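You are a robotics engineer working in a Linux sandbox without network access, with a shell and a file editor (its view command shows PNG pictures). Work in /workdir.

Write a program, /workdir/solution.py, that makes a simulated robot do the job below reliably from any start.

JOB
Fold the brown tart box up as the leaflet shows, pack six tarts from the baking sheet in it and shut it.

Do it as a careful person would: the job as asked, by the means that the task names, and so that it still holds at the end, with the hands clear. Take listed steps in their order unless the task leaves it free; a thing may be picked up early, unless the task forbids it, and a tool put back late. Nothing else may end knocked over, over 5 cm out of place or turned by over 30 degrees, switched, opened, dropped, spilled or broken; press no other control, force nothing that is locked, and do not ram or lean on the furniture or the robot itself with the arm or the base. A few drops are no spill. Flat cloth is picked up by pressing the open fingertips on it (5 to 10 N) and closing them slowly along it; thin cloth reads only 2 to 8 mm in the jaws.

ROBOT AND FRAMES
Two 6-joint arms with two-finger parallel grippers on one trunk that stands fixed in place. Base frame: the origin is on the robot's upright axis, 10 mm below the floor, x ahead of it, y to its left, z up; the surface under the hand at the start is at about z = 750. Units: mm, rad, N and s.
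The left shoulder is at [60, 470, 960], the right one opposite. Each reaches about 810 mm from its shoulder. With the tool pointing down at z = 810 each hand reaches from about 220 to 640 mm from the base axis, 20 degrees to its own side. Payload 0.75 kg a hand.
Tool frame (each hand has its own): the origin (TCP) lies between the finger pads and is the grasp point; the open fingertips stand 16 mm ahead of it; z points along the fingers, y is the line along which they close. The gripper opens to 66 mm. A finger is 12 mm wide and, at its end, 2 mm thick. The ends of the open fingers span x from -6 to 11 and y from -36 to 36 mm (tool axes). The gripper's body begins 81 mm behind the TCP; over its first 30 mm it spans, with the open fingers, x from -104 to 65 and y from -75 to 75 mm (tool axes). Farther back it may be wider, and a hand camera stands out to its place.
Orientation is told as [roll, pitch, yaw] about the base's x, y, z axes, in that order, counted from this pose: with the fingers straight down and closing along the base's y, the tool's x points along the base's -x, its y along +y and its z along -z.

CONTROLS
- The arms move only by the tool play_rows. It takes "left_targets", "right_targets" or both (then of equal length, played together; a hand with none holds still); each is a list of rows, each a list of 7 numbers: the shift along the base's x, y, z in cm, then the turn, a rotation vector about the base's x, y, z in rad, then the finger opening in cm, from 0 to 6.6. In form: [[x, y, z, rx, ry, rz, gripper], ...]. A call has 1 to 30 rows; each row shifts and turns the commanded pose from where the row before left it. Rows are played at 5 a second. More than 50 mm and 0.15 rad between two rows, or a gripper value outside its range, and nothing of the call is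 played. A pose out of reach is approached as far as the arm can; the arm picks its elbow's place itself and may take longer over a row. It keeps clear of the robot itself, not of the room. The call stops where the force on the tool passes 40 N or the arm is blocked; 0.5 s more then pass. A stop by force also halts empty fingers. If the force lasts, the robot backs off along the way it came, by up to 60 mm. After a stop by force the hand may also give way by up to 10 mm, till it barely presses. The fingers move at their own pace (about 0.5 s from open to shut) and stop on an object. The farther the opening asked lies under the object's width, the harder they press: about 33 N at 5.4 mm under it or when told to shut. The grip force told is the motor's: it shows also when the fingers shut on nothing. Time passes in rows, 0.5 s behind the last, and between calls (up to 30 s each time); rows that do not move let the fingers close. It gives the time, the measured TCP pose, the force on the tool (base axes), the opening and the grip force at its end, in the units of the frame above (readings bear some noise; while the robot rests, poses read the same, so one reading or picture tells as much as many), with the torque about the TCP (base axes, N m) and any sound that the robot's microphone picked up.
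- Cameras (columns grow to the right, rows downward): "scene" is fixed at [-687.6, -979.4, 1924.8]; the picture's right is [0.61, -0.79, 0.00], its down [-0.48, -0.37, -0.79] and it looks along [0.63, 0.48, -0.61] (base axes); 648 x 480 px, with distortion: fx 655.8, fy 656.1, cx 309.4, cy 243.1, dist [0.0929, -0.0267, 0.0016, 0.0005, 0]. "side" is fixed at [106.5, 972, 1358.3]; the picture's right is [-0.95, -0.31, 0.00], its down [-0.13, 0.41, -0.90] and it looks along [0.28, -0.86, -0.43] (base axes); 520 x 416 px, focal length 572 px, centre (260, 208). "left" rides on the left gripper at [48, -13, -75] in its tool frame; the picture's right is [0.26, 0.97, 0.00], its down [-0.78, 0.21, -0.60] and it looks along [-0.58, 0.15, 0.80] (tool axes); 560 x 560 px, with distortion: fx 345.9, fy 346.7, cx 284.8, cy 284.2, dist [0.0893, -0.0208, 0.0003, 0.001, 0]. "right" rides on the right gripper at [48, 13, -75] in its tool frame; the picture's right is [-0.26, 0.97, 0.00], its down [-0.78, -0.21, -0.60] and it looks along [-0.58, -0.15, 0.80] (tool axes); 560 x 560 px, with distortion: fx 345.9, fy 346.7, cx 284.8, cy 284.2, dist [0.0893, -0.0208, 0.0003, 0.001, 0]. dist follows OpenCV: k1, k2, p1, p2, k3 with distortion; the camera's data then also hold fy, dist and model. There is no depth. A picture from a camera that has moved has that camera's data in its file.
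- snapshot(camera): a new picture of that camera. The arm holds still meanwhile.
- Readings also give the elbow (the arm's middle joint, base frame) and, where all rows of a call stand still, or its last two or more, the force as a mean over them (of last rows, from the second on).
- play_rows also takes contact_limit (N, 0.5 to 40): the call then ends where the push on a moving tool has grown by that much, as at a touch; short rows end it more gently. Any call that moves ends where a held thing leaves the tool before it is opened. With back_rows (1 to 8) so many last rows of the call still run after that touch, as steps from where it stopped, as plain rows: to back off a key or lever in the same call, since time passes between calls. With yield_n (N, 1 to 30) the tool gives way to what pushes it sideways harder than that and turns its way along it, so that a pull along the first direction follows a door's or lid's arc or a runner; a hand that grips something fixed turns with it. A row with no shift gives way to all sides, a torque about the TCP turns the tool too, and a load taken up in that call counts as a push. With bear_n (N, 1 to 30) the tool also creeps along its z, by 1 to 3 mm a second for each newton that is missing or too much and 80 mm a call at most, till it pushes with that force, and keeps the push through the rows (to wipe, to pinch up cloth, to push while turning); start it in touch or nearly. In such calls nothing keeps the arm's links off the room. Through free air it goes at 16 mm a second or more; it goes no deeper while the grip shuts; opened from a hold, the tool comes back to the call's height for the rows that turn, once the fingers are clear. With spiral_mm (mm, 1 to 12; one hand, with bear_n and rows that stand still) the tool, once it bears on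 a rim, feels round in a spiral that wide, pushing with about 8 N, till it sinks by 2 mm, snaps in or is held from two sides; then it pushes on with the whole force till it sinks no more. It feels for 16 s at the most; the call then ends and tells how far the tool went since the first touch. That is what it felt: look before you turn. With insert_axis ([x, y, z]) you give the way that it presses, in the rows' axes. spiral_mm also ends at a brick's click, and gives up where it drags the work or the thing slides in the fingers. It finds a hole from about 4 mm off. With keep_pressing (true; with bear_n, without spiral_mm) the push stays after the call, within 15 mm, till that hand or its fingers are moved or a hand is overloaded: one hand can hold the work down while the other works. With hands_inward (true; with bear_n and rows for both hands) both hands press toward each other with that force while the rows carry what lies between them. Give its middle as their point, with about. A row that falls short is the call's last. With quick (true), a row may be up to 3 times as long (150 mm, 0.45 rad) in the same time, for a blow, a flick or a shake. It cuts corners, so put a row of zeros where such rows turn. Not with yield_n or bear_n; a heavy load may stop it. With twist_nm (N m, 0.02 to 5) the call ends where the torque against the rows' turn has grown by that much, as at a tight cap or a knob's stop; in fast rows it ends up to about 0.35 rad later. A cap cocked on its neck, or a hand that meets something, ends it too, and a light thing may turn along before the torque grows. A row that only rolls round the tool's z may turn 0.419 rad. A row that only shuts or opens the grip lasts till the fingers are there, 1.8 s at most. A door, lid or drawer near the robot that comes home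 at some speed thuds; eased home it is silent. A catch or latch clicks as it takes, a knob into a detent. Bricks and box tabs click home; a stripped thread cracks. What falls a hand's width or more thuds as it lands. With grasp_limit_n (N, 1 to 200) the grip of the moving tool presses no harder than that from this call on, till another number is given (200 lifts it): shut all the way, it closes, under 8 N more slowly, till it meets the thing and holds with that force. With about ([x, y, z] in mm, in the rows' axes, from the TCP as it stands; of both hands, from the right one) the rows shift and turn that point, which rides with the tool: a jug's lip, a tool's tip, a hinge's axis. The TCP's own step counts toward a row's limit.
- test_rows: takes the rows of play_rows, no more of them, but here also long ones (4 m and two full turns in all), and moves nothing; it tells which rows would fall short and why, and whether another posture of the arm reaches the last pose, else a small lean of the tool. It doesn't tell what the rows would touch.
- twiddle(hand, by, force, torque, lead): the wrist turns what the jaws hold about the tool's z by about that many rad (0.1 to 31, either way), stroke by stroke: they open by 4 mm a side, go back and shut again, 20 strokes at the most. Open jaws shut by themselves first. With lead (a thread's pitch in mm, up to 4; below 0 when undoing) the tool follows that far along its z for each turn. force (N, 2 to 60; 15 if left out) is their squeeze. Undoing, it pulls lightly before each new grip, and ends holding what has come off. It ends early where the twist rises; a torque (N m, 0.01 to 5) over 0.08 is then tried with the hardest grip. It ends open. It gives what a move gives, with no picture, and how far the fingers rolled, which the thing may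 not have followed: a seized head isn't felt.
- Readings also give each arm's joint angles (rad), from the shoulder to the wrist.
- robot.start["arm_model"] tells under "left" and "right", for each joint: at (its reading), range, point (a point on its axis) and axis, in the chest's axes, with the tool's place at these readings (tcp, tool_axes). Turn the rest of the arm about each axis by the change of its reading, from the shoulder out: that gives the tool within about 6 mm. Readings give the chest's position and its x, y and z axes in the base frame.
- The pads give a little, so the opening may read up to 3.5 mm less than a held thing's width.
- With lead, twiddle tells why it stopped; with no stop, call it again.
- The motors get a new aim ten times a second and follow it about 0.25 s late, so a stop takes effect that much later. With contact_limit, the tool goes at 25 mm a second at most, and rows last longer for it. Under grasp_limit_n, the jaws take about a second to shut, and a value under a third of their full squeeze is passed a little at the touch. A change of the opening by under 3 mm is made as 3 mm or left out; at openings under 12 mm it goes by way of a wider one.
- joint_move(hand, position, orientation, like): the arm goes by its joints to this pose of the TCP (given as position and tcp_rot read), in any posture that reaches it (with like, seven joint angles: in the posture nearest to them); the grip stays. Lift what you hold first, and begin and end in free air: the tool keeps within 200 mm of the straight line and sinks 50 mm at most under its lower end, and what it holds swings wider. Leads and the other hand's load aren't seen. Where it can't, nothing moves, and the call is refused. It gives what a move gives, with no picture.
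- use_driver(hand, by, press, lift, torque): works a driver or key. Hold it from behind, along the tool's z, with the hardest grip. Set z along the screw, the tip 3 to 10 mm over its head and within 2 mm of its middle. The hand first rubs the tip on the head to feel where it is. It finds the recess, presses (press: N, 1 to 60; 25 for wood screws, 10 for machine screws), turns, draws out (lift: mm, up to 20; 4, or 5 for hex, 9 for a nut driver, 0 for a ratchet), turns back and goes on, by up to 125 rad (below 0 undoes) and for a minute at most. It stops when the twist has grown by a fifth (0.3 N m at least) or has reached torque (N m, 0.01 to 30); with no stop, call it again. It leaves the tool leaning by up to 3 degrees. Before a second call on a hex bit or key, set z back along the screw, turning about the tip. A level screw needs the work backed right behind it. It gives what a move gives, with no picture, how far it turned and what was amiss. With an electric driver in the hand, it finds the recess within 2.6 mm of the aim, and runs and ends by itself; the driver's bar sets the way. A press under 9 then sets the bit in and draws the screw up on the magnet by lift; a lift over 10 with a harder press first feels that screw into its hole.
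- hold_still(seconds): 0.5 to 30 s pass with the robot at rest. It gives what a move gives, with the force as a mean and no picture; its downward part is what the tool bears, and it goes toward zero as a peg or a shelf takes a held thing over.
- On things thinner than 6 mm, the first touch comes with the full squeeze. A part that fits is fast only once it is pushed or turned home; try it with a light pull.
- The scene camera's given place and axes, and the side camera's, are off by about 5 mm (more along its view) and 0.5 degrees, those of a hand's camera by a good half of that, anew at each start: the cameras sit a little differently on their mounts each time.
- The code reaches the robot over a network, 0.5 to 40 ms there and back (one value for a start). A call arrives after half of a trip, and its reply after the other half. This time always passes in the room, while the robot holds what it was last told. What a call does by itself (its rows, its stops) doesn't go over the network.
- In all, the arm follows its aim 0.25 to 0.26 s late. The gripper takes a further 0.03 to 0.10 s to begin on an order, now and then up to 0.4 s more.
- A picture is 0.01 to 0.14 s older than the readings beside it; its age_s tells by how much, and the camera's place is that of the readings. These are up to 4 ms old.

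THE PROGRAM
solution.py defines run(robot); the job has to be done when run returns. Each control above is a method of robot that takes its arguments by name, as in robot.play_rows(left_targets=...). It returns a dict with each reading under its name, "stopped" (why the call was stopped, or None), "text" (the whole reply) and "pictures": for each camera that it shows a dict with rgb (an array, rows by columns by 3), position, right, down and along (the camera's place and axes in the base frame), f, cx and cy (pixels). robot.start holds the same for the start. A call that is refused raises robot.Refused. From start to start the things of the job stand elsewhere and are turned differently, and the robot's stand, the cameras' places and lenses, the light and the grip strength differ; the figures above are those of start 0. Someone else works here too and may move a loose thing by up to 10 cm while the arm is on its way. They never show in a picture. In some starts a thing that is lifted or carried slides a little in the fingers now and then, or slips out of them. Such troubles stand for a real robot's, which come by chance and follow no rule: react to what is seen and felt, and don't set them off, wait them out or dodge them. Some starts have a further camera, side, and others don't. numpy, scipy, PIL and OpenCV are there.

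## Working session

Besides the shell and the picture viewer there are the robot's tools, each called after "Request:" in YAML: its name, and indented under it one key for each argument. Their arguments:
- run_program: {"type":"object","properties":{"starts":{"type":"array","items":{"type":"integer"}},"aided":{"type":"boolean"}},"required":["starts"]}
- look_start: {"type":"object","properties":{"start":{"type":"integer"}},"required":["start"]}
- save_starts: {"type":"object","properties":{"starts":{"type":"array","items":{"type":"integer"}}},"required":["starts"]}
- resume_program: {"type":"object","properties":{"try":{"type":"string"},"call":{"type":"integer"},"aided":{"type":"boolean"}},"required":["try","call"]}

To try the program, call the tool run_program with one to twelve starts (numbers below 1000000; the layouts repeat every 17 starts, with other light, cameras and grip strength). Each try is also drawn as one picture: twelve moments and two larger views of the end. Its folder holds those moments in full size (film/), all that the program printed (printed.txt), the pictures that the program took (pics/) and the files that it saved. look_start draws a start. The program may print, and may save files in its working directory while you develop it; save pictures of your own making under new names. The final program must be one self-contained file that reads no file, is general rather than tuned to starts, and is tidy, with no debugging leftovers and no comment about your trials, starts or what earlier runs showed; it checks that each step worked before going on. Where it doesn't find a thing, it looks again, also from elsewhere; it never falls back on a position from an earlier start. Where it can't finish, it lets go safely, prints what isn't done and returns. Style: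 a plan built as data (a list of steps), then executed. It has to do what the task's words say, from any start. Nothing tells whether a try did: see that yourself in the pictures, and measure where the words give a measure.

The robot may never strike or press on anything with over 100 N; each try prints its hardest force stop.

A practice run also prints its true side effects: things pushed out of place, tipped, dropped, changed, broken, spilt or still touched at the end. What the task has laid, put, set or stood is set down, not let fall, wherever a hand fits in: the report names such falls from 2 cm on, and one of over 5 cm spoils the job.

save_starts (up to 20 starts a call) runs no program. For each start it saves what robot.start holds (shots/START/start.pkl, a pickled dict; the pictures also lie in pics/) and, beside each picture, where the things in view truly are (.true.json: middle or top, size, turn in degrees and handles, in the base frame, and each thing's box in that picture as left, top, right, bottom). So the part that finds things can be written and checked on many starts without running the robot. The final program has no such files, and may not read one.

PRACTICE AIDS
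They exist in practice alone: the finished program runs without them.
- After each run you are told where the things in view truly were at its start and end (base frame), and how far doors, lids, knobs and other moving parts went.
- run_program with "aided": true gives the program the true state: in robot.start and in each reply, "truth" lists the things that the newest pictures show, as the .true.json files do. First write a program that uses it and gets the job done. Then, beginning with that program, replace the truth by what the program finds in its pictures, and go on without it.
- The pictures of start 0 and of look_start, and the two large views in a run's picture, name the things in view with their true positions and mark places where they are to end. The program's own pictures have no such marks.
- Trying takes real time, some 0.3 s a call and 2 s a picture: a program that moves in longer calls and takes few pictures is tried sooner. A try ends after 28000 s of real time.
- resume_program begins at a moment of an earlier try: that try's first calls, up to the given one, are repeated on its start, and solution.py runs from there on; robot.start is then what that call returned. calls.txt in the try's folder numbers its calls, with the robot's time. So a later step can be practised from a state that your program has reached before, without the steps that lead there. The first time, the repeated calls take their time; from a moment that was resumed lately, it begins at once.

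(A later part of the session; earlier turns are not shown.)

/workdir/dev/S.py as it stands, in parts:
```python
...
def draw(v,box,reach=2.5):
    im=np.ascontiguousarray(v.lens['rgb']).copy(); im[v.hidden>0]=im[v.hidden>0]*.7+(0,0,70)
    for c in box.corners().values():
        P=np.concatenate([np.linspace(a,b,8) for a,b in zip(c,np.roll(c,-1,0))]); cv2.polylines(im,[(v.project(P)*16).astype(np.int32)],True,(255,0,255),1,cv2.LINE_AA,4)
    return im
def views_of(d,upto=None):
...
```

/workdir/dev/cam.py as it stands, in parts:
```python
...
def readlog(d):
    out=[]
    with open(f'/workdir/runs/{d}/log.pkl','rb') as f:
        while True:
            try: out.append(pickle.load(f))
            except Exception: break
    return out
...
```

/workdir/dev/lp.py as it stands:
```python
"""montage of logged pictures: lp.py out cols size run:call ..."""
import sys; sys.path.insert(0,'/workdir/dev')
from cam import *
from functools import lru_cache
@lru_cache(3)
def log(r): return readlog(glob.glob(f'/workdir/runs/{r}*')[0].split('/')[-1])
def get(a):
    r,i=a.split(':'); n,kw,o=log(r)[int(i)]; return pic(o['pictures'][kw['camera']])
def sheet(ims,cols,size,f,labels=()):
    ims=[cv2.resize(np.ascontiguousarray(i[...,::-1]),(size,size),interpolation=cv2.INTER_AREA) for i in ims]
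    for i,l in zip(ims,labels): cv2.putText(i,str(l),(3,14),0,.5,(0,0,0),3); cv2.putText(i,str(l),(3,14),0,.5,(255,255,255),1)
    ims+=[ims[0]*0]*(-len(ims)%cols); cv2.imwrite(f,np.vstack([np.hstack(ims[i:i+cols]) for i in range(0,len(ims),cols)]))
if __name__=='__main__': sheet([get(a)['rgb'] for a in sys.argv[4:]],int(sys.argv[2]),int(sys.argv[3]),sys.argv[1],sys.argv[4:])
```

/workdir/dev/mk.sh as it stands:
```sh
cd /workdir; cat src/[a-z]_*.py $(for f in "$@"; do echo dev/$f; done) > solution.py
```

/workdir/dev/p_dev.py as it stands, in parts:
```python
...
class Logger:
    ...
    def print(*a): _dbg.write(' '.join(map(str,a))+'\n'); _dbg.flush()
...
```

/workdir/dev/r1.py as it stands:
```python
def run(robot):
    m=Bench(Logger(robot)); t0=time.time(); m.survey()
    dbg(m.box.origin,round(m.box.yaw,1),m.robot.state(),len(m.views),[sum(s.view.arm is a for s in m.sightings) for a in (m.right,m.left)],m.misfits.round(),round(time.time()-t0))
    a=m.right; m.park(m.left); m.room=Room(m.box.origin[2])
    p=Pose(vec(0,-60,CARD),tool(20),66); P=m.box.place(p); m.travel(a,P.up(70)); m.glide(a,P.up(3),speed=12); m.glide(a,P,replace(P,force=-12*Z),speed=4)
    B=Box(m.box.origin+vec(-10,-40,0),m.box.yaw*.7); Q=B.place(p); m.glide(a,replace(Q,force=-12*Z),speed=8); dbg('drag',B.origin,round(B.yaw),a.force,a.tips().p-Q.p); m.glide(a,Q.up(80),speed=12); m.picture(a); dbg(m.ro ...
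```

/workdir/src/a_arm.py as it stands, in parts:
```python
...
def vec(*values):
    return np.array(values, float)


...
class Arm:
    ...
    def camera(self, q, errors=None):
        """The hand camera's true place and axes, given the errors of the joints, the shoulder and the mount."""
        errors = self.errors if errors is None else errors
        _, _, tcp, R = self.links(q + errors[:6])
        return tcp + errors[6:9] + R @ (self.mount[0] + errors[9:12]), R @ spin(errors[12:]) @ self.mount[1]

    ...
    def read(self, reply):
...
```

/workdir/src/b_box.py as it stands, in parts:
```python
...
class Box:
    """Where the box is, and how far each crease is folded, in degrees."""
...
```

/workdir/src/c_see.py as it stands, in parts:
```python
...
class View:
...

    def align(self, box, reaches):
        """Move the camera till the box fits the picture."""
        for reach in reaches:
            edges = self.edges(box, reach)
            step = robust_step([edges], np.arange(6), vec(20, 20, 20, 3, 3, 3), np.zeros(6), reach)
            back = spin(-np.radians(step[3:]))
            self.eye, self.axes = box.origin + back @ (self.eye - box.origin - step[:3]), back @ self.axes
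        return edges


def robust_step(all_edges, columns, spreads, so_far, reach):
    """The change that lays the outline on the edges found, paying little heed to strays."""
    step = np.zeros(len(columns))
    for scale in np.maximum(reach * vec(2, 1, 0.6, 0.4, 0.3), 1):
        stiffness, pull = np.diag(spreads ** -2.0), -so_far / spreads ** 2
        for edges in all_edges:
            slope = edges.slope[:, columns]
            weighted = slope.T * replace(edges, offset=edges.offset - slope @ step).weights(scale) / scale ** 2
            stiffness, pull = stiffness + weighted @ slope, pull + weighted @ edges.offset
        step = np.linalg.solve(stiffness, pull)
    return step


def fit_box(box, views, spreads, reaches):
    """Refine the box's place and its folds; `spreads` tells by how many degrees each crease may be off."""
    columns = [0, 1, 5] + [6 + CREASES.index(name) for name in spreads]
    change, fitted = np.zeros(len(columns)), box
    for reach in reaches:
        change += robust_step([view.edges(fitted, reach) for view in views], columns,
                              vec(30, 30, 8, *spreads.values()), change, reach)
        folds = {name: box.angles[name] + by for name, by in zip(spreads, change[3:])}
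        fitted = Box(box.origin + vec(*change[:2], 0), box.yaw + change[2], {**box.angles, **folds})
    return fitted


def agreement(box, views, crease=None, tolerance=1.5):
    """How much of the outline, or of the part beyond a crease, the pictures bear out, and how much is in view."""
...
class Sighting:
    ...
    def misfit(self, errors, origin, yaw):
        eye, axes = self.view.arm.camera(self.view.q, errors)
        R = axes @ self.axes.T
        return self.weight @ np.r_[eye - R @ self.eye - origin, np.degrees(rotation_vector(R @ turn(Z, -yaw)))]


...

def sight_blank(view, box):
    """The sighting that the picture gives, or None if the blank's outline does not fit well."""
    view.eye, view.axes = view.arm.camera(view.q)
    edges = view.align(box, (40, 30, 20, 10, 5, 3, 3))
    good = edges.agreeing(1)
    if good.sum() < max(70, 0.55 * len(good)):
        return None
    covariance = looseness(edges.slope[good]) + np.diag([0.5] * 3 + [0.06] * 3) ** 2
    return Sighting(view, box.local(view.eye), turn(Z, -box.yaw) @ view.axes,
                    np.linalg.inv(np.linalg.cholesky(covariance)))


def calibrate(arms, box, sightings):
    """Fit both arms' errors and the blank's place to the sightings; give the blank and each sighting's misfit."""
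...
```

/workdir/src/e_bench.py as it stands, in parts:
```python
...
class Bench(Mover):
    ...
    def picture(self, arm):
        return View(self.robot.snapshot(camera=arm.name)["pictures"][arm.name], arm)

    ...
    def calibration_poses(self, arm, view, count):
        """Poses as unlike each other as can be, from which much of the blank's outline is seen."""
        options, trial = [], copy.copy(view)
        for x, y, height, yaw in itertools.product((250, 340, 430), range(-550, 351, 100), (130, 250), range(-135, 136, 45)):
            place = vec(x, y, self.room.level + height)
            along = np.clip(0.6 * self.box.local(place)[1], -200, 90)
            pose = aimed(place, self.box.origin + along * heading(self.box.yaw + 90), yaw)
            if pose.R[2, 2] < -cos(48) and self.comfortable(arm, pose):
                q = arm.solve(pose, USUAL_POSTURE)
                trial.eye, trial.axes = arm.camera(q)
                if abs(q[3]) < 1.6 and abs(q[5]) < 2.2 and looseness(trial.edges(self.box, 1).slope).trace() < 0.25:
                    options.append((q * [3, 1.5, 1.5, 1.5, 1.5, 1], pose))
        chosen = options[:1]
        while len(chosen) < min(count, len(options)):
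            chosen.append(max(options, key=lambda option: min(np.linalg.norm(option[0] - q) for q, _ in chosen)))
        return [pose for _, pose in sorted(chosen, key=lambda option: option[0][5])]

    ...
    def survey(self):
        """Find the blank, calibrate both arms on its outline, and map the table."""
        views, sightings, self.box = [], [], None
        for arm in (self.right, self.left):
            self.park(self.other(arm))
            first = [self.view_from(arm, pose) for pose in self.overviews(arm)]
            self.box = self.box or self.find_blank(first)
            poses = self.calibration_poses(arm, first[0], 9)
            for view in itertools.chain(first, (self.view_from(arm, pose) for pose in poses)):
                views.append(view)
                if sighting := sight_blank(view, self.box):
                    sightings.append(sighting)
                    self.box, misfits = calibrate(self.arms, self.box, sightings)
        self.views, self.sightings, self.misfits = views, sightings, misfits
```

```bash
cd /workdir/dev; python3 - <<'E'
from S import *
arms,V=views_of('057_start6'); box=Box(vec(266,-222,744),0); S_=[]; L=readlog('057_start6')
for v in V[:27]:
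    g=sight_blank(v,box)
    if g: S_.append(g); box,m=calibrate(arms,box,S_)
ims=[]
for g,e in zip(S_,m):
    v=g.view; q=np.array(L[v.i-1][2][v.arm.name+'_joint angles'])[[0,1,3,4,5,6]]
    if e>5: ims.append(draw(v,box))
    v.eye,v.axes=v.arm.camera(v.q)
    if e>5: ims.append(draw(v,box))
    if e>3: print(v.i,round(e),v.q,((v.q-q)*1000).round(),v.lens['age_s'],np.linalg.inv(g.weight)@g.misfit(v.arm.errors,box.origin,box.yaw),agreement(box,[v]))
sheet(ims[1::2],2,560,'/tmp/m.jpg')
E
```

```text
9 4 [-0.18 -0.29  1.91 -0.02  1.52 -1.58] [-1.  0. -2.  0.  1. -0.] 0.034 [ 0.37 -1.07  0.39  0.28 -0.01  0.1 ] (np.float64(136.4), np.float64(233.4))
13 3 [ 0.88  0.48  0.91 -0.01  1.74  2.45] [-1. -0.  1.  1. -1.  1.] 0.053 [-0.01  0.98  0.65  0.16 -0.32  0.07] (np.float64(155.0), np.float64(253.8))
15 4 [ 1.11  0.34  1.14 -0.01  1.66  0.94] [-0. -0.  1. -1. -1.  1.] 0.03 [-0.68  0.85  6.22  0.29  1.22  0.22] (np.float64(65.4), np.float64(124.4))
19 24 [ 0.58 -0.62  2.31  0.02  1.23 -1.81] [ 0.  0. -2.  1.  1.  1.] 0.045 [ 11.88  23.22 -20.95   0.57   0.96   0.26] (np.float64(58.4), np.float64(90.4))
21 3 [-0.09  0.05  1.76  0.28  1.77 -0.92] [-1.  1. -1. -0.  1. -1.] 0.026 [ 0.01 -0.58  1.37  0.5   0.35  0.14] (np.float64(97.4), np.float64(146.8))
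25 4 [ 0.69 -0.29  2.05  0.28  1.3   1.38] [ 0. -1.  0. -0. -2. -0.] 0.05 [-1.41 -0.7   3.89  0.7   0.63  0.32] (np.float64(97.4), np.float64(131.4))
27 3 [ 0.17 -0.59  2.33  0.48  1.3   1.6 ] [-0. -1.  1.  1.  1.  1.] 0.04 [ 0.95 -0.99 -3.04 -0.15  0.48 -0.2 ] (np.float64(48.4), np.float64(97.4))
29 35 [1.13 0.45 1.11 0.08 1.71 1.88] [ 1. -1. -0. -2. -1.  0.] 0.02 [  8.5   -2.45 -21.16  -2.75  -2.59  -1.57] (np.float64(115.0), np.float64(172.0))
57 3 [1.17 0.63 0.81 0.14 1.58 0.4 ] [-0. -1.  2. -1. -1. -0.] 0.027 [-1.04  0.74  3.56  0.01  0.56 -0.01] (np.float64(119.2), np.float64(155.0))
```

View /tmp/m.jpg

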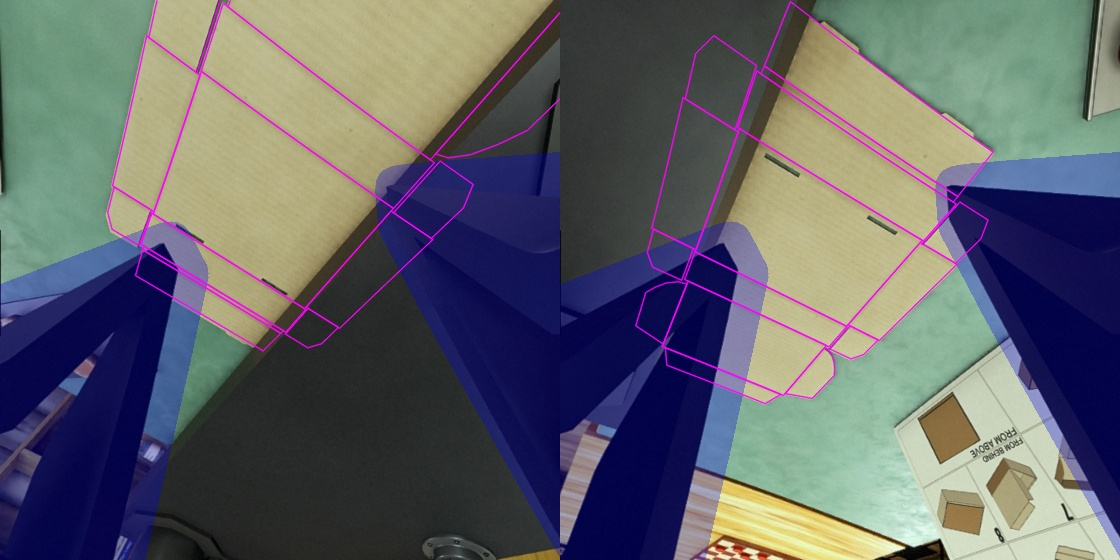

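```bash
cd /workdir && python3 - <<'E'
s=open('src/c_see.py').read()
s=s.replace("def sight_blank(view, box):","def sight_blank(view, box, reach=40):").replace("view.align(box, (40, 30, 20, 10, 5, 3, 3))","view.align(box, reach)").replace("max(70, 0.55","max(55, 0.55")
s=s.replace('''    def align(self, box, reaches):
        """Move the camera till the box fits the picture."""
        for reach in reaches:''','''    def align(self, box, widest):
        """Move the camera till the box fits the picture."""
        for reach in narrowing(widest):''')
s=s.replace("def fit_box(box, views, spreads, reaches):","def fit_box(box, views, spreads, widest):").replace("    for reach in reaches:\n        change","    for reach in narrowing(widest):\n        change")
s=s.replace('''def robust_step(''','''def narrowing(widest):
    return [reach for reach in (40, 30, 20, 12, 7, 4, 3, 3) if reach <= widest]


def robust_step(''')
open('src/c_see.py','w').write(s)
s=open('src/e_bench.py').read()
s=s.replace("trace() < 0.25","trace() < 2.5")
s=s.replace('''        self.views, self.sightings''','''        for reach in (12, 4):
            sightings = [sighting for view in views if (sighting := sight_blank(view, self.box, reach))]
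            self.box, misfits = calibrate(self.arms, self.box, sightings)
        self.views, self.sightings''')
open('src/e_bench.py','w').write(s)
s=open('dev/r1.py').read().replace("vec(-10,-40,0),m.box.yaw*.7","vec(-10,-50,0),m.box.yaw*.4")
open('dev/r1.py','w').write(s)
E
sh dev/mk.sh r1.py
```

```text
(no output)
```

Request:
run_program:
  starts: [0,2,4,8,9,10,13,15,16]
  aided: true

```text
start 0: the program crashed; ended at 59 s after 30 calls; force stops 0; side effects: none; picture: runs/058_start0/film.png
truly, at the start (base frame, mm): brown tart box middle [293.0, -237.0, 751.0], turned 176.0 degrees; tart middle [535.0, 5.0, 764.0], turned -140.0 degrees; brown tart box inside top [293.0, -238.0, 753.0], turned 176.0 degrees; tart middle [558.0, 76.0, 764.0], turned 146.0 degrees; tart middle [460.0, 29.0, 764.0], turned -103.0 degrees; tart middle [506.0, 173.0, 764.0], turned 109.0 degrees; tart middle [483.0, 101.0, 764.0], turned -177.0 degrees; tart middle [581.0, 148.0, 764.0], turned 72.0 degrees; brown tart box left side middle [425.0, -246.0, 751.0], turned to 0.0 degrees (shut 90.0, open 0.0); brown tart box left front ear middle [433.0, -139.0, 751.0], turned to -0.0 degrees (shut 90.0, open 0.0); brown tart box front wall middle [301.0, -130.0, 751.0], turned to -0.0 degrees (shut 90.0, open 0.0); brown tart box wall top middle [303.0, -101.0, 751.0], turned to -0.0 degrees (shut 90.0, open 0.0); brown tart box inner wall middle [305.0, -72.0, 751.0], turned to -0.0 degrees (shut 90.0, open 0.0); baking sheet middle [520.0, 89.0, 755.0], turned 162.0 degrees; brown tart box left back ear middle [417.0, -353.0, 751.0], turned to 0.0 degrees (shut 90.0, open 0.0); brown tart box back wall middle [285.0, -344.0, 751.0], turned to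 -0.0 degrees (shut 90.0, open 0.0)
truly, at the end (base frame, mm): brown tart box middle [293.0, -237.0, 751.0], turned 176.0 degrees; tart middle [535.0, 5.0, 764.0], turned -140.0 degrees; brown tart box inside top [293.0, -238.0, 753.0], turned 176.0 degrees; tart middle [558.0, 76.0, 764.0], turned 146.0 degrees; tart middle [460.0, 29.0, 764.0], turned -103.0 degrees; tart middle [506.0, 173.0, 764.0], turned 109.0 degrees; tart middle [483.0, 101.0, 764.0], turned -177.0 degrees; tart middle [581.0, 148.0, 764.0], turned 72.0 degrees; brown tart box back wall middle [285.0, -344.0, 751.0], turned to -0.0 degrees (shut 90.0, open 0.0); brown tart box lid middle [278.0, -445.0, 751.0], turned to 0.0 degrees (shut 90.0, open 0.0); brown tart box right back ear middle [154.0, -333.0, 751.0], turned to 0.0 degrees (shut 90.0, open 0.0); brown tart box right lid wing middle [156.0, -440.0, 751.0], turned to 0.0 degrees (shut 90.0, open 0.0); brown tart box right side middle [161.0, -227.0, 751.0], turned to -0.0 degrees (shut 90.0, open 0.0); brown tart box left back ear middle [417.0, -353.0, 751.0], turned to 0.0 degrees (shut 90.0, open 0.0); brown tart box left lid wing middle [399.0, -457.0, 751.0], turned to 0.0 degrees (shut 90.0, open 0.0); brown tart box lid flap middle [271.0, -543.0, 751.0], turned to 0.0 degrees (shut 90.0, open 0.0)
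truly, parts that move: brown tart box left side turns from 90 (shut) to 0 (open) degrees: 0 at the start, 0 to 0 on the way, 0 at the end; brown tart box left front ear turns from 90 (shut) to 0 (open) degrees: -0 at the start, -0 to -0 on the way, -0 at the end; brown tart box front wall turns from 90 (shut) to 0 (open) degrees: -0 at the start, -0 to -0 on the way, -0 at the end; brown tart box wall top turns from 90 (shut) to 0 (open) degrees: -0 at the start, -0 to -0 on the way, -0 at the end; brown tart box inner wall turns from 90 (shut) to 0 (open) degrees: -0 at the start, -0 to -0 on the way, -0 at the end; brown tart box left back ear turns from 90 (shut) to 0 (open) degrees: 0 at the start, 0 to 0 on the way, 0 at the end; brown tart box back wall turns from 90 (shut) to 0 (open) degrees: -0 at the start, -0 to -0 on the way, -0 at the end; brown tart box lid turns from 90 (shut) to 0 (open) degrees: 0 at the start, 0 to 0 on the way, 0 at the end
Traceback (most recent call last):
  File "solution.py", line 835, in run
    m=Bench(Logger(robot)); t0=time.time(); m.survey()
                                            ~~~~~~~~^^
  File "solution.py", line 795, in survey
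    for view in itertools.chain(first, (self.view_from(arm, pose) for pose in poses)):
                ~~~~~~~~~~~~~~~^^^^^^^^^^^^^^^^^^^^^^^^^^^^^^^^^^^^^^^^^^^^^^^^^^^^^^
  File "solution.py", line 795, in <genexpr>
    for view in itertools.chain(first, (self.view_from(arm, pose) for pose in poses)):
                                        ~~~~~~~~~~~~~~^^^^^^^^^^^
  File "solution.py", line 745, in view_from
    self.travel(arm, pose)
    ~~~~~~~~~~~^^^^^^^^^^^
  File "solution.py", line 734, in travel
    self.swing(arm, max(routes)[2], pose)
    ~~~~~~~~~~^^^^^^^^^^^^^^^^^^^^^^^^^^^
  File "solution.py", line 285, in swing
    self.play(arm, [(q, pose) for q in postures[1:]])
    ~~~~~~~~~^^^^^^^^^^^^^^^^^^^^^^^^^^^^^^^^^^^^^^^^
  File "solution.py", line 265, in play
    raise Stopped(reason)
<run_path>.Stopped: the arm fell short

start 2: the program ran to its end; ended at 136 s after 69 calls; force stops 0; side effects: none; picture: runs/058_start2/film.png
truly, at the start (base frame, mm): brown tart box middle [328.0, -305.0, 740.0], turned 156.0 degrees; tart middle [569.0, 31.0, 754.0], turned -89.0 degrees; brown tart box inside top [328.0, -306.0, 741.0], turned 156.0 degrees; tart middle [503.0, -11.0, 754.0], turned -52.0 degrees; tart middle [421.0, 117.0, 754.0], turned 160.0 degrees; tart middle [528.0, 95.0, 754.0], turned -163.0 degrees; tart middle [462.0, 53.0, 754.0], turned -126.0 degrees; tart middle [487.0, 159.0, 754.0], turned 123.0 degrees; brown tart box front wall middle [371.0, -206.0, 740.0], turned to -0.0 degrees (shut 90.0, open 0.0); brown tart box wall top middle [383.0, -180.0, 740.0], turned to -0.0 degrees (shut 90.0, open 0.0); brown tart box inner wall middle [394.0, -154.0, 740.0], turned to -0.0 degrees (shut 90.0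, open 0.0); brown tart box right front ear middle [250.0, -153.0, 740.0], turned to -0.0 degrees (shut 90.0, open 0.0); brown tart box left front ear middle [492.0, -259.0, 740.0], turned to -0.0 degrees (shut 90.0, open 0.0); brown tart box right side middle [207.0, -252.0, 740.0], turned to 0.0 degrees (shut 90.0, open 0.0); brown tart box left side middle [449.0, -357.0, 740.0], turned to 0.0 degrees (shut 90.0, open 0.0); baking sheet middle [495.0, 74.0, 744.0], turned -147.0 degrees
truly, at the end (base frame, mm): brown tart box middle [334.0, -344.0, 740.0], turned 159.0 degrees; tart middle [569.0, 31.0, 754.0], turned -89.0 degrees; brown tart box inside top [334.0, -346.0, 741.0], turned 159.0 degrees; tart middle [503.0, -11.0, 754.0], turned -52.0 degrees; tart middle [421.0, 117.0, 754.0], turned 160.0 degrees; tart middle [528.0, 95.0, 754.0], turned -163.0 degrees; tart middle [462.0, 53.0, 754.0], turned -126.0 degrees; tart middle [487.0, 159.0, 754.0], turned 123.0 degrees; brown tart box back wall middle [296.0, -445.0, 740.0], turned to -0.0 degrees (shut 90.0, open 0.0); brown tart box left back ear middle [420.0, -491.0, 740.0], turned to 0.0 degrees (shut 90.0, open 0.0); brown tart box lid middle [260.0, -540.0, 740.0], turned to 0.0 degrees (shut 90.0, open 0.0); brown tart box left side middle [458.0, -391.0, 740.0], turned to 0.0 degrees (shut 90.0, open 0.0); brown tart box right side middle [211.0, -297.0, 740.0], turned to 0.0 degrees (shut 90.0, open 0.0); brown tart box front wall middle [372.0, -244.0, 740.0], turned to 0.0 degrees (shut 90.0, open 0.0); brown tart box left lid wing middle [373.0, -586.0, 740.0], turned to 0.0 degrees (shut 90.0, open 0.0); brown tart box wall top middle [382.0, -217.0, 740.0], turned to 0.0 degrees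 (shut 90.0, open 0.0)
truly, parts that move: brown tart box front wall turns from 90 (shut) to 0 (open) degrees: -0 at the start, -0 to -0 on the way, 0 at the end; brown tart box wall top turns from 90 (shut) to 0 (open) degrees: -0 at the start, -0 to -0 on the way, 0 at the end; brown tart box inner wall turns from 90 (shut) to 0 (open) degrees: -0 at the start, -0 to -0 on the way, -0 at the end; brown tart box right front ear turns from 90 (shut) to 0 (open) degrees: -0 at the start, -0 to -0 on the way, -0 at the end; brown tart box left front ear turns from 90 (shut) to 0 (open) degrees: -0 at the start, -0 to -0 on the way, -0 at the end; brown tart box right side turns from 90 (shut) to 0 (open) degrees: 0 at the start, 0 to 0 on the way, 0 at the end; brown tart box left side turns from 90 (shut) to 0 (open) degrees: 0 at the start, 0 to 0 on the way, 0 at the end; brown tart box back wall turns from 90 (shut) to 0 (open) degrees: -0 at the start, -0 to -0 on the way, -0 at the end

start 4: the program ran to its end; ended at 132 s after 67 calls; force stops 0; side effects: none; picture: runs/058_start4/film.png
truly, at the start (base frame, mm): brown tart box middle [330.0, -244.0, 735.0], turned 155.0 degrees; tart middle [431.0, 163.0, 749.0], turned 138.0 degrees; brown tart box inside top [330.0, -245.0, 737.0], turned 155.0 degrees; tart middle [353.0, 201.0, 749.0], turned 175.0 degrees; tart middle [398.0, 93.0, 749.0], turned -148.0 degrees; tart middle [319.0, 131.0, 749.0], turned -111.0 degrees; tart middle [465.0, 233.0, 749.0], turned 64.0 degrees; tart middle [386.0, 271.0, 749.0], turned 101.0 degrees; brown tart box wall top middle [387.0, -120.0, 735.0], turned to -0.0 degrees (shut 90.0, open 0.0); brown tart box inner wall middle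 [399.0, -94.0, 735.0], turned to -0.0 degrees (shut 90.0, open 0.0); brown tart box front wall middle [375.0, -146.0, 735.0], turned to -0.0 degrees (shut 90.0, open 0.0); brown tart box left front ear middle [495.0, -201.0, 735.0], turned to -0.0 degrees (shut 90.0, open 0.0); brown tart box right front ear middle [255.0, -91.0, 735.0], turned to -0.0 degrees (shut 90.0, open 0.0); brown tart box left side middle [451.0, -299.0, 735.0], turned to 0.0 degrees (shut 90.0, open 0.0); brown tart box right side middle [210.0, -189.0, 735.0], turned to 0.0 degrees (shut 90.0, open 0.0); tart box leaflet middle [622.0, -281.0, 866.0], turned -91.0 degrees
truly, at the end (base frame, mm): brown tart box middle [340.0, -282.0, 735.0], turned 157.0 degrees; tart middle [431.0, 163.0, 749.0], turned 138.0 degrees; brown tart box inside top [339.0, -284.0, 737.0], turned 157.0 degrees; tart middle [353.0, 201.0, 749.0], turned 175.0 degrees; tart middle [398.0, 93.0, 749.0], turned -148.0 degrees; tart middle [319.0, 131.0, 749.0], turned -111.0 degrees; tart middle [465.0, 233.0, 749.0], turned 64.0 degrees; tart middle [386.0, 271.0, 749.0], turned 101.0 degrees; brown tart box back wall middle [297.0, -381.0, 735.0], turned to 0.0 degrees (shut 90.0, open 0.0); brown tart box left back ear middle [419.0, -433.0, 735.0], turned to 0.0 degrees (shut 90.0, open 0.0); brown tart box lid middle [257.0, -475.0, 735.0], turned to 0.0 degrees (shut 90.0, open 0.0); brown tart box right back ear middle [176.0, -328.0, 735.0], turned to 0.0 degrees (shut 90.0, open 0.0); brown tart box left side middle [461.0, -335.0, 735.0], turned to 0.0 degrees (shut 90.0, open 0.0); brown tart box right side middle [219.0, -230.0, 735.0], turned to 0.0 degrees (shut 90.0, open 0.0); brown tart box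 left lid wing middle [367.0, -526.0, 735.0], turned to 0.0 degrees (shut 90.0, open 0.0); brown tart box front wall middle [382.0, -184.0, 735.0], turned to -0.0 degrees (shut 90.0, open 0.0)
truly, parts that move: brown tart box wall top turns from 90 (shut) to 0 (open) degrees: -0 at the start, -0 to -0 on the way, -0 at the end; brown tart box inner wall turns from 90 (shut) to 0 (open) degrees: -0 at the start, -0 to -0 on the way, -0 at the end; brown tart box front wall turns from 90 (shut) to 0 (open) degrees: -0 at the start, -0 to -0 on the way, -0 at the end; brown tart box left front ear turns from 90 (shut) to 0 (open) degrees: -0 at the start, -0 to -0 on the way, -0 at the end; brown tart box right front ear turns from 90 (shut) to 0 (open) degrees: -0 at the start, -0 to -0 on the way, -0 at the end; brown tart box left side turns from 90 (shut) to 0 (open) degrees: 0 at the start, 0 to 0 on the way, 0 at the end; brown tart box right side turns from 90 (shut) to 0 (open) degrees: 0 at the start, 0 to 0 on the way, 0 at the end; brown tart box back wall turns from 90 (shut) to 0 (open) degrees: -0 at the start, -0 to -0 on the way, 0 at the end

start 8: the program ran to its end; ended at 156 s after 70 calls; force stops 0; side effects: none; picture: runs/058_start8/film.png
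truly, at the start (base frame, mm): brown tart box middle [441.0, -288.0, 742.0], turned -169.0 degrees; tart middle [383.0, 31.0, 755.0], turned 153.0 degrees; brown tart box inside top [441.0, -290.0, 743.0], turned -169.0 degrees; tart middle [462.0, 38.0, 755.0], turned 79.0 degrees; tart middle [535.0, 128.0, 755.0], turned 42.0 degrees; tart middle [376.0, 115.0, 755.0], turned -170.0 degrees; tart middle [542.0, 45.0, 755.0], turned 5.0 degrees; tart middle [455.0, 122.0, 755.0], turned 116.0 degrees; baking sheet middle [459.0, 80.0, 746.0], turned 95.0 degrees; brown tart box inner wall middle [409.0, -127.0, 742.0], turned to -0.0 degrees (shut 90.0, open 0.0); brown tart box right front ear middle [290.0, -208.0, 742.0], turned to -0.0 degrees (shut 90.0, open 0.0); brown tart box wall top middle [414.0, -155.0, 742.0], turned to -0.0 degrees (shut 90.0, open 0.0); brown tart box front wall middle [420.0, -183.0, 742.0], turned to -0.0 degrees (shut 90.0, open 0.0); brown tart box right side middle [311.0, -314.0, 742.0], turned to 0.0 degrees (shut 90.0, open 0.0); brown tart box left front ear middle [550.0, -157.0, 742.0], turned to -0.0 degrees (shut 90.0, open 0.0); brown tart box right back ear middle [332.0, -418.0, 742.0], turned to 0.0 degrees (shut 90.0, open 0.0)
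truly, at the end (base frame, mm): brown tart box middle [426.0, -326.0, 742.0], turned -172.0 degrees; tart middle [383.0, 31.0, 755.0], turned 153.0 degrees; brown tart box inside top [427.0, -328.0, 744.0], turned -172.0 degrees; tart middle [462.0, 38.0, 755.0], turned 79.0 degrees; tart middle [535.0, 128.0, 755.0], turned 42.0 degrees; tart middle [376.0, 115.0, 755.0], turned -170.0 degrees; tart middle [542.0, 45.0, 755.0], turned 5.0 degrees; tart middle [455.0, 122.0, 755.0], turned 116.0 degrees; brown tart box back wall middle [442.0, -433.0, 742.0], turned to -0.0 degrees (shut 90.0, open 0.0); brown tart box right back ear middle [311.0, -451.0, 742.0], turned to 0.0 degrees (shut 90.0, open 0.0); brown tart box left back ear middle [573.0, -413.0, 742.0], turned to 0.0 degrees (shut 90.0, open 0.0); brown tart box lid middle [457.0, -533.0, 742.0], turned to 0.0 degrees (shut 90.0, open 0.0); brown tart box right side middle [296.0, -346.0, 742.0], turned to 0.0 degrees (shut 90.0, open 0.0); brown tart box left side middle [557.0, -307.0, 742.0], turned to 0.0 degrees (shut 90.0, open 0.0); brown tart box front wall middle [411.0, -220.0, 742.0], turned to -0.0 degrees (shut 90.0, open 0.0); brown tart box right lid wing middle [337.0, -554.0, 742.0], turned to 0.0 degrees (shut 90.0, open 0.0)
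truly, parts that move: brown tart box inner wall turns from 90 (shut) to 0 (open) degrees: -0 at the start, -0 to -0 on the way, -0 at the end; brown tart box right front ear turns from 90 (shut) to 0 (open) degrees: -0 at the start, -0 to -0 on the way, -0 at the end; brown tart box wall top turns from 90 (shut) to 0 (open) degrees: -0 at the start, -0 to -0 on the way, -0 at the end; brown tart box front wall turns from 90 (shut) to 0 (open) degrees: -0 at the start, -0 to -0 on the way, -0 at the end; brown tart box right side turns from 90 (shut) to 0 (open) degrees: 0 at the start, 0 to 0 on the way, 0 at the end; brown tart box left front ear turns from 90 (shut) to 0 (open) degrees: -0 at the start, -0 to -0 on the way, -0 at the end; brown tart box right back ear turns from 90 (shut) to 0 (open) degrees: 0 at the start, 0 to 0 on the way, 0 at the end; brown tart box back wall turns from 90 (shut) to 0 (open) degrees: -0 at the start, -0 to -0 on the way, -0 at the end

start 9: the program ran to its end; ended at 153 s after 69 calls; force stops 0; side effects: none; picture: runs/058_start9/film.png
truly, at the start (base frame, mm): brown tart box middle [338.0, -264.0, 744.0], turned -152.0 degrees; tart middle [428.0, 162.0, 757.0], turned -171.0 degrees; brown tart box inside top [339.0, -266.0, 746.0], turned -152.0 degrees; tart middle [325.0, 196.0, 757.0], turned 152.0 degrees; tart middle [397.0, 229.0, 757.0], turned 115.0 degrees; tart middle [356.0, 129.0, 757.0], turned -134.0 degrees; tart middle [459.0, 95.0, 757.0], turned -97.0 degrees; tart middle [386.0, 62.0, 757.0], turned -60.0 degrees; baking sheet middle [392.0, 145.0, 748.0], turned -155.0 degrees; brown tart box wall top middle [275.0, -144.0, 744.0], turned to -0.0 degrees (shut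 90.0, open 0.0); brown tart box front wall middle [289.0, -169.0, 744.0], turned to -0.0 degrees (shut 90.0, open 0.0); brown tart box inner wall middle [262.0, -118.0, 744.0], turned to -0.0 degrees (shut 90.0, open 0.0); brown tart box left front ear middle [405.0, -108.0, 744.0], turned to -0.0 degrees (shut 90.0, open 0.0); brown tart box left side middle [455.0, -203.0, 744.0], turned to 0.0 degrees (shut 90.0, open 0.0); brown tart box right front ear middle [172.0, -230.0, 744.0], turned to -0.0 degrees (shut 90.0, open 0.0); brown tart box right side middle [221.0, -326.0, 744.0], turned to 0.0 degrees (shut 90.0, open 0.0)
truly, at the end (base frame, mm): brown tart box middle [323.0, -301.0, 744.0], turned -152.0 degrees; tart middle [428.0, 162.0, 757.0], turned -171.0 degrees; brown tart box inside top [324.0, -303.0, 746.0], turned -152.0 degrees; tart middle [325.0, 196.0, 757.0], turned 152.0 degrees; tart middle [397.0, 229.0, 757.0], turned 115.0 degrees; tart middle [356.0, 129.0, 757.0], turned -134.0 degrees; tart middle [459.0, 95.0, 757.0], turned -97.0 degrees; tart middle [386.0, 62.0, 757.0], turned -60.0 degrees; brown tart box back wall middle [374.0, -396.0, 744.0], turned to 0.0 degrees (shut 90.0, open 0.0); brown tart box right back ear middle [257.0, -458.0, 744.0], turned to 0.0 degrees (shut 90.0, open 0.0); brown tart box right side middle [207.0, -364.0, 744.0], turned to 0.0 degrees (shut 90.0, open 0.0); brown tart box lid middle [422.0, -486.0, 744.0], turned to -0.0 degrees (shut 90.0, open 0.0); brown tart box left back ear middle [490.0, -333.0, 744.0], turned to 0.0 degrees (shut 90.0, open 0.0); brown tart box left side middle [440.0, -239.0, 744.0], turned to 0.0 degrees (shut 90.0, open 0.0); brown tart box right lid wing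 middle [317.0, -546.0, 744.0], turned to 0.0 degrees (shut 90.0, open 0.0); brown tart box front wall middle [273.0, -207.0, 744.0], turned to -0.0 degrees (shut 90.0, open 0.0)
truly, parts that move: brown tart box wall top turns from 90 (shut) to 0 (open) degrees: -0 at the start, -0 to -0 on the way, -0 at the end; brown tart box front wall turns from 90 (shut) to 0 (open) degrees: -0 at the start, -0 to -0 on the way, -0 at the end; brown tart box inner wall turns from 90 (shut) to 0 (open) degrees: -0 at the start, -0 to -0 on the way, -0 at the end; brown tart box left front ear turns from 90 (shut) to 0 (open) degrees: -0 at the start, -0 to -0 on the way, -0 at the end; brown tart box left side turns from 90 (shut) to 0 (open) degrees: 0 at the start, 0 to 0 on the way, 0 at the end; brown tart box right front ear turns from 90 (shut) to 0 (open) degrees: -0 at the start, -0 to -0 on the way, -0 at the end; brown tart box right side turns from 90 (shut) to 0 (open) degrees: 0 at the start, 0 to 0 on the way, 0 at the end; brown tart box back wall turns from 90 (shut) to 0 (open) degrees: -0 at the start, -0 to -0 on the way, 0 at the end

start 10: the program ran to its end; ended at 153 s after 70 calls; force stops 0; side effects: none; picture: runs/058_start10/film.png
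truly, at the start (base frame, mm): brown tart box middle [362.0, -92.0, 747.0], turned -152.0 degrees; tart middle [402.0, 257.0, 760.0], turned -14.0 degrees; brown tart box inside top [363.0, -94.0, 748.0], turned -152.0 degrees; tart middle [283.0, 237.0, 760.0], turned -125.0 degrees; tart middle [450.0, 326.0, 760.0], turned 60.0 degrees; tart middle [331.0, 306.0, 760.0], turned -51.0 degrees; tart middle [378.0, 375.0, 760.0], turned 23.0 degrees; tart middle [354.0, 188.0, 760.0], turned -88.0 degrees; brown tart box wall top middle [299.0, 29.0, 747.0], turned to -0.0 degrees (shut 90.0, open 0.0); brown tart box front wall middle [313.0, 3.0, 747.0], turned to -0.0 degrees (shut 90.0, open 0.0); brown tart box inner wall middle [286.0, 54.0, 747.0], turned to -0.0 degrees (shut 90.0, open 0.0); brown tart box right front ear middle [196.0, -58.0, 747.0], turned to -0.0 degrees (shut 90.0, open 0.0); brown tart box left front ear middle [430.0, 64.0, 747.0], turned to -0.0 degrees (shut 90.0, open 0.0); baking sheet middle [366.0, 281.0, 750.0], turned -35.0 degrees; brown tart box right side middle [245.0, -153.0, 747.0], turned to 0.0 degrees (shut 90.0, open 0.0); brown tart box left side middle [480.0, -31.0, 747.0], turned to 0.0 degrees (shut 90.0, open 0.0)
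truly, at the end (base frame, mm): brown tart box middle [345.0, -133.0, 747.0], turned -154.0 degrees; tart middle [402.0, 257.0, 760.0], turned -14.0 degrees; brown tart box inside top [345.0, -134.0, 748.0], turned -154.0 degrees; tart middle [283.0, 237.0, 760.0], turned -125.0 degrees; tart middle [450.0, 326.0, 760.0], turned 60.0 degrees; tart middle [331.0, 306.0, 760.0], turned -51.0 degrees; tart middle [378.0, 375.0, 760.0], turned 23.0 degrees; tart middle [354.0, 188.0, 760.0], turned -88.0 degrees; brown tart box back wall middle [391.0, -229.0, 747.0], turned to -0.0 degrees (shut 90.0, open 0.0); brown tart box right back ear middle [273.0, -286.0, 747.0], turned to 0.0 degrees (shut 90.0, open 0.0); brown tart box lid middle [436.0, -321.0, 747.0], turned to 0.0 degrees (shut 90.0, open 0.0); brown tart box right side middle [226.0, -190.0, 747.0], turned to 0.0 degrees (shut 90.0, open 0.0); brown tart box left back ear middle [510.0, -171.0, 747.0], turned to 0.0 degrees (shut 90.0, open 0.0); brown tart box left side middle [463.0, -75.0, 747.0], turned to 0.0 degrees (shut 90.0, open 0.0); brown tart box right lid wing middle [328.0, -377.0, 747.0], turned to 0.0 degrees (shut 90.0, open 0.0); brown tart box front wall middle [298.0, -36.0, 747.0], turned to 0.0 degrees (shut 90.0, open 0.0)
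truly, parts that move: brown tart box wall top turns from 90 (shut) to 0 (open) degrees: -0 at the start, -0 to -0 on the way, -0 at the end; brown tart box front wall turns from 90 (shut) to 0 (open) degrees: -0 at the start, -0 to -0 on the way, 0 at the end; brown tart box inner wall turns from 90 (shut) to 0 (open) degrees: -0 at the start, -0 to -0 on the way, -0 at the end; brown tart box right front ear turns from 90 (shut) to 0 (open) degrees: -0 at the start, -0 to -0 on the way, -0 at the end; brown tart box left front ear turns from 90 (shut) to 0 (open) degrees: -0 at the start, -0 to -0 on the way, -0 at the end; brown tart box right side turns from 90 (shut) to 0 (open) degrees: 0 at the start, 0 to 0 on the way, 0 at the end; brown tart box left side turns from 90 (shut) to 0 (open) degrees: 0 at the start, 0 to 0 on the way, 0 at the end; brown tart box right back ear turns from 90 (shut) to 0 (open) degrees: 0 at the start, 0 to 0 on the way, 0 at the end

start 13: the program ran to its end; ended at 163 s after 71 calls; force stops 0; side effects: none; picture: runs/058_start13/film.png
truly, at the start (base frame, mm): brown tart box middle [447.0, -167.0, 733.0], turned 175.0 degrees; tart middle [484.0, 215.0, 745.0], turned 15.0 degrees; brown tart box inside top [447.0, -169.0, 734.0], turned 175.0 degrees; tart middle [492.0, 292.0, 745.0], turned 89.0 degrees; tart middle [477.0, 138.0, 745.0], turned -59.0 degrees; tart middle [406.0, 300.0, 745.0], turned 52.0 degrees; tart middle [391.0, 146.0, 745.0], turned -96.0 degrees; tart middle [398.0, 223.0, 745.0], turned -22.0 degrees; baking sheet middle [441.0, 219.0, 736.0], turned -6.0 degrees; brown tart box right front ear middle [326.0, -48.0, 733.0], turned to -0.0 degrees (shut 90.0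, open 0.0); brown tart box right side middle [316.0, -155.0, 733.0], turned to 0.0 degrees (shut 90.0, open 0.0); brown tart box right back ear middle [306.0, -261.0, 733.0], turned to 0.0 degrees (shut 90.0, open 0.0); brown tart box front wall middle [457.0, -61.0, 733.0], turned to -0.0 degrees (shut 90.0, open 0.0); brown tart box wall top middle [460.0, -32.0, 733.0], turned to -0.0 degrees (shut 90.0, open 0.0); brown tart box inner wall middle [463.0, -4.0, 733.0], turned to -0.0 degrees (shut 90.0, open 0.0); brown tart box back wall middle [437.0, -274.0, 733.0], turned to -0.0 degrees (shut 90.0, open 0.0)
truly, at the end (base frame, mm): brown tart box middle [439.0, -204.0, 733.0], turned 176.0 degrees; tart middle [484.0, 215.0, 745.0], turned 15.0 degrees; brown tart box inside top [439.0, -206.0, 734.0], turned 176.0 degrees; tart middle [492.0, 292.0, 745.0], turned 89.0 degrees; tart middle [477.0, 138.0, 745.0], turned -59.0 degrees; tart middle [406.0, 300.0, 745.0], turned 52.0 degrees; tart middle [391.0, 146.0, 745.0], turned -96.0 degrees; tart middle [398.0, 223.0, 745.0], turned -22.0 degrees; brown tart box back wall middle [431.0, -311.0, 733.0], turned to 0.0 degrees (shut 90.0, open 0.0); brown tart box lid middle [423.0, -413.0, 733.0], turned to -0.0 degrees (shut 90.0, open 0.0); brown tart box left back ear middle [562.0, -321.0, 733.0], turned to 0.0 degrees (shut 90.0, open 0.0); brown tart box right back ear middle [299.0, -301.0, 733.0], turned to 0.0 degrees (shut 90.0, open 0.0); brown tart box left side middle [571.0, -215.0, 733.0], turned to 0.0 degrees (shut 90.0, open 0.0); brown tart box right side middle [307.0, -194.0, 733.0], turned to 0.0 degrees (shut 90.0, open 0.0); brown tart box left lid wing middle [544.0, -426.0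, 733.0], turned to 0.0 degrees (shut 90.0, open 0.0); brown tart box right lid wing middle [301.0, -407.0, 733.0], turned to 0.0 degrees (shut 90.0, open 0.0)
truly, parts that move: brown tart box right front ear turns from 90 (shut) to 0 (open) degrees: -0 at the start, -0 to -0 on the way, -0 at the end; brown tart box right side turns from 90 (shut) to 0 (open) degrees: 0 at the start, 0 to 0 on the way, 0 at the end; brown tart box right back ear turns from 90 (shut) to 0 (open) degrees: 0 at the start, 0 to 0 on the way, 0 at the end; brown tart box front wall turns from 90 (shut) to 0 (open) degrees: -0 at the start, -0 to -0 on the way, -0 at the end; brown tart box wall top turns from 90 (shut) to 0 (open) degrees: -0 at the start, -0 to -0 on the way, -0 at the end; brown tart box inner wall turns from 90 (shut) to 0 (open) degrees: -0 at the start, -0 to -0 on the way, -0 at the end; brown tart box back wall turns from 90 (shut) to 0 (open) degrees: -0 at the start, -0 to -0 on the way, 0 at the end; brown tart box right lid wing turns from 90 (shut) to 0 (open) degrees: 0 at the start, 0 to 0 on the way, 0 at the end

start 15: the program ran to its end; ended at 164 s after 70 calls; force stops 0; side effects: none; picture: runs/058_start15/film.png
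truly, at the start (base frame, mm): brown tart box middle [346.0, -71.0, 735.0], turned 162.0 degrees; tart middle [367.0, 355.0, 749.0], turned 88.0 degrees; brown tart box inside top [346.0, -73.0, 737.0], turned 162.0 degrees; tart middle [274.0, 240.0, 749.0], turned -124.0 degrees; tart middle [426.0, 307.0, 749.0], turned 51.0 degrees; tart middle [333.0, 192.0, 749.0], turned -161.0 degrees; tart middle [320.0, 298.0, 749.0], turned 162.0 degrees; tart middle [380.0, 250.0, 749.0], turned 125.0 degrees; brown tart box right front ear middle [254.0, 72.0, 735.0], turned to -0.0 degrees (shut 90.0, open 0.0); brown tart box front wall middle [379.0, 31.0, 735.0], turned to -0.0 degrees (shut 90.0, open 0.0); brown tart box right side middle [220.0, -30.0, 735.0], turned to 0.0 degrees (shut 90.0, open 0.0); brown tart box wall top middle [388.0, 59.0, 735.0], turned to -0.0 degrees (shut 90.0, open 0.0); brown tart box inner wall middle [397.0, 86.0, 735.0], turned to -0.0 degrees (shut 90.0, open 0.0); baking sheet middle [350.0, 274.0, 739.0], turned 141.0 degrees; brown tart box right back ear middle [188.0, -132.0, 735.0], turned to 0.0 degrees (shut 90.0, open 0.0); brown tart box back wall middle [313.0, -173.0, 735.0], turned to -0.0 degrees (shut 90.0, open 0.0)
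truly, at the end (base frame, mm): brown tart box middle [344.0, -110.0, 735.0], turned 165.0 degrees; tart middle [367.0, 355.0, 749.0], turned 88.0 degrees; brown tart box inside top [344.0, -112.0, 737.0], turned 165.0 degrees; tart middle [274.0, 240.0, 749.0], turned -124.0 degrees; tart middle [426.0, 307.0, 749.0], turned 51.0 degrees; tart middle [333.0, 192.0, 749.0], turned -161.0 degrees; tart middle [320.0, 298.0, 749.0], turned 162.0 degrees; tart middle [380.0, 250.0, 749.0], turned 125.0 degrees; brown tart box back wall middle [317.0, -214.0, 736.0], turned to 0.0 degrees (shut 90.0, open 0.0); brown tart box left back ear middle [445.0, -247.0, 736.0], turned to 0.0 degrees (shut 90.0, open 0.0); brown tart box lid middle [291.0, -313.0, 736.0], turned to -0.0 degrees (shut 90.0, open 0.0); brown tart box right back ear middle [190.0, -180.0, 736.0], turned to 0.0 degrees (shut 90.0, open 0.0); brown tart box left side middle [472.0, -144.0, 736.0], turned to 0.0 degrees (shut 90.0, open 0.0); brown tart box right side middle [217.0, -77.0, 736.0], turned to 0.0 degrees (shut 90.0, open 0.0); brown tart box front wall middle [372.0, -7.0, 736.0], turned to 0.0 degrees (shut 90.0, open 0.0); brown tart box left lid wing middle [408.0, -347.0, 736.0], turned to 0.0 degrees (shut 90.0, open 0.0)
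truly, parts that move: brown tart box right front ear turns from 90 (shut) to 0 (open) degrees: -0 at the start, -0 to -0 on the way, -0 at the end; brown tart box front wall turns from 90 (shut) to 0 (open) degrees: -0 at the start, -0 to -0 on the way, 0 at the end; brown tart box right side turns from 90 (shut) to 0 (open) degrees: 0 at the start, 0 to 0 on the way, 0 at the end; brown tart box wall top turns from 90 (shut) to 0 (open) degrees: -0 at the start, -0 to -0 on the way, -0 at the end; brown tart box inner wall turns from 90 (shut) to 0 (open) degrees: -0 at the start, -0 to -0 on the way, -0 at the end; brown tart box right back ear turns from 90 (shut) to 0 (open) degrees: 0 at the start, 0 to 0 on the way, 0 at the end; brown tart box back wall turns from 90 (shut) to 0 (open) degrees: -0 at the start, -0 to -0 on the way, 0 at the end; brown tart box lid turns from 90 (shut) to 0 (open) degrees: 0 at the start, 0 to 0 on the way, -0 at the end

start 16: the program ran to its end; ended at 146 s after 69 calls; force stops 0; side effects: none; picture: runs/058_start16/film.png
truly, at the start (base frame, mm): brown tart box middle [420.0, -265.0, 742.0], turned -170.0 degrees; tart middle [476.0, 145.0, 756.0], turned -79.0 degrees; brown tart box inside top [420.0, -267.0, 744.0], turned -170.0 degrees; tart middle [440.0, 41.0, 756.0], turned -116.0 degrees; tart middle [405.0, 109.0, 756.0], turned -153.0 degrees; tart middle [511.0, 77.0, 756.0], turned -42.0 degrees; tart middle [582.0, 113.0, 756.0], turned 32.0 degrees; tart middle [547.0, 182.0, 756.0], turned -5.0 degrees; brown tart box front wall middle [402.0, -159.0, 742.0], turned to -0.0 degrees (shut 90.0, open 0.0); brown tart box wall top middle [397.0, -131.0, 742.0], turned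 to -0.0 degrees (shut 90.0, open 0.0); brown tart box right front ear middle [271.0, -181.0, 742.0], turned to -0.0 degrees (shut 90.0, open 0.0); brown tart box inner wall middle [392.0, -103.0, 742.0], turned to -0.0 degrees (shut 90.0, open 0.0); brown tart box right side middle [289.0, -287.0, 742.0], turned to 0.0 degrees (shut 90.0, open 0.0); brown tart box left front ear middle [532.0, -137.0, 742.0], turned to -0.0 degrees (shut 90.0, open 0.0); brown tart box back wall middle [437.0, -371.0, 742.0], turned to -0.0 degrees (shut 90.0, open 0.0); brown tart box left side middle [550.0, -243.0, 742.0], turned to 0.0 degrees (shut 90.0, open 0.0)
truly, at the end (base frame, mm): brown tart box middle [406.0, -305.0, 743.0], turned -173.0 degrees; tart middle [476.0, 145.0, 756.0], turned -79.0 degrees; brown tart box inside top [406.0, -307.0, 744.0], turned -173.0 degrees; tart middle [440.0, 41.0, 756.0], turned -116.0 degrees; tart middle [405.0, 109.0, 756.0], turned -153.0 degrees; tart middle [511.0, 77.0, 756.0], turned -42.0 degrees; tart middle [582.0, 113.0, 756.0], turned 32.0 degrees; tart middle [547.0, 182.0, 756.0], turned -5.0 degrees; brown tart box back wall middle [420.0, -411.0, 742.0], turned to 0.0 degrees (shut 90.0, open 0.0); brown tart box right back ear middle [289.0, -428.0, 743.0], turned to 0.0 degrees (shut 90.0, open 0.0); brown tart box left back ear middle [551.0, -394.0, 743.0], turned to 0.0 degrees (shut 90.0, open 0.0); brown tart box lid middle [432.0, -513.0, 742.0], turned to -0.0 degrees (shut 90.0, open 0.0); brown tart box right side middle [275.0, -322.0, 743.0], turned to 0.0 degrees (shut 90.0, open 0.0); brown tart box left side middle [537.0, -289.0, 743.0], turned to 0.0 degrees (shut 90.0, open 0.0); brown tart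 box front wall middle [393.0, -199.0, 743.0], turned to -0.0 degrees (shut 90.0, open 0.0); brown tart box right lid wing middle [312.0, -531.0, 743.0], turned to 0.0 degrees (shut 90.0, open 0.0)
truly, parts that move: brown tart box front wall turns from 90 (shut) to 0 (open) degrees: -0 at the start, -0 to -0 on the way, -0 at the end; brown tart box wall top turns from 90 (shut) to 0 (open) degrees: -0 at the start, -0 to -0 on the way, -0 at the end; brown tart box right front ear turns from 90 (shut) to 0 (open) degrees: -0 at the start, -0 to -0 on the way, -0 at the end; brown tart box inner wall turns from 90 (shut) to 0 (open) degrees: -0 at the start, -0 to -0 on the way, -0 at the end; brown tart box right side turns from 90 (shut) to 0 (open) degrees: 0 at the start, 0 to 0 on the way, 0 at the end; brown tart box left front ear turns from 90 (shut) to 0 (open) degrees: -0 at the start, -0 to -0 on the way, -0 at the end; brown tart box back wall turns from 90 (shut) to 0 (open) degrees: -0 at the start, -0 to -0 on the way, 0 at the end; brown tart box left side turns from 90 (shut) to 0 (open) degrees: 0 at the start, 0 to 0 on the way, 0 at the end
```

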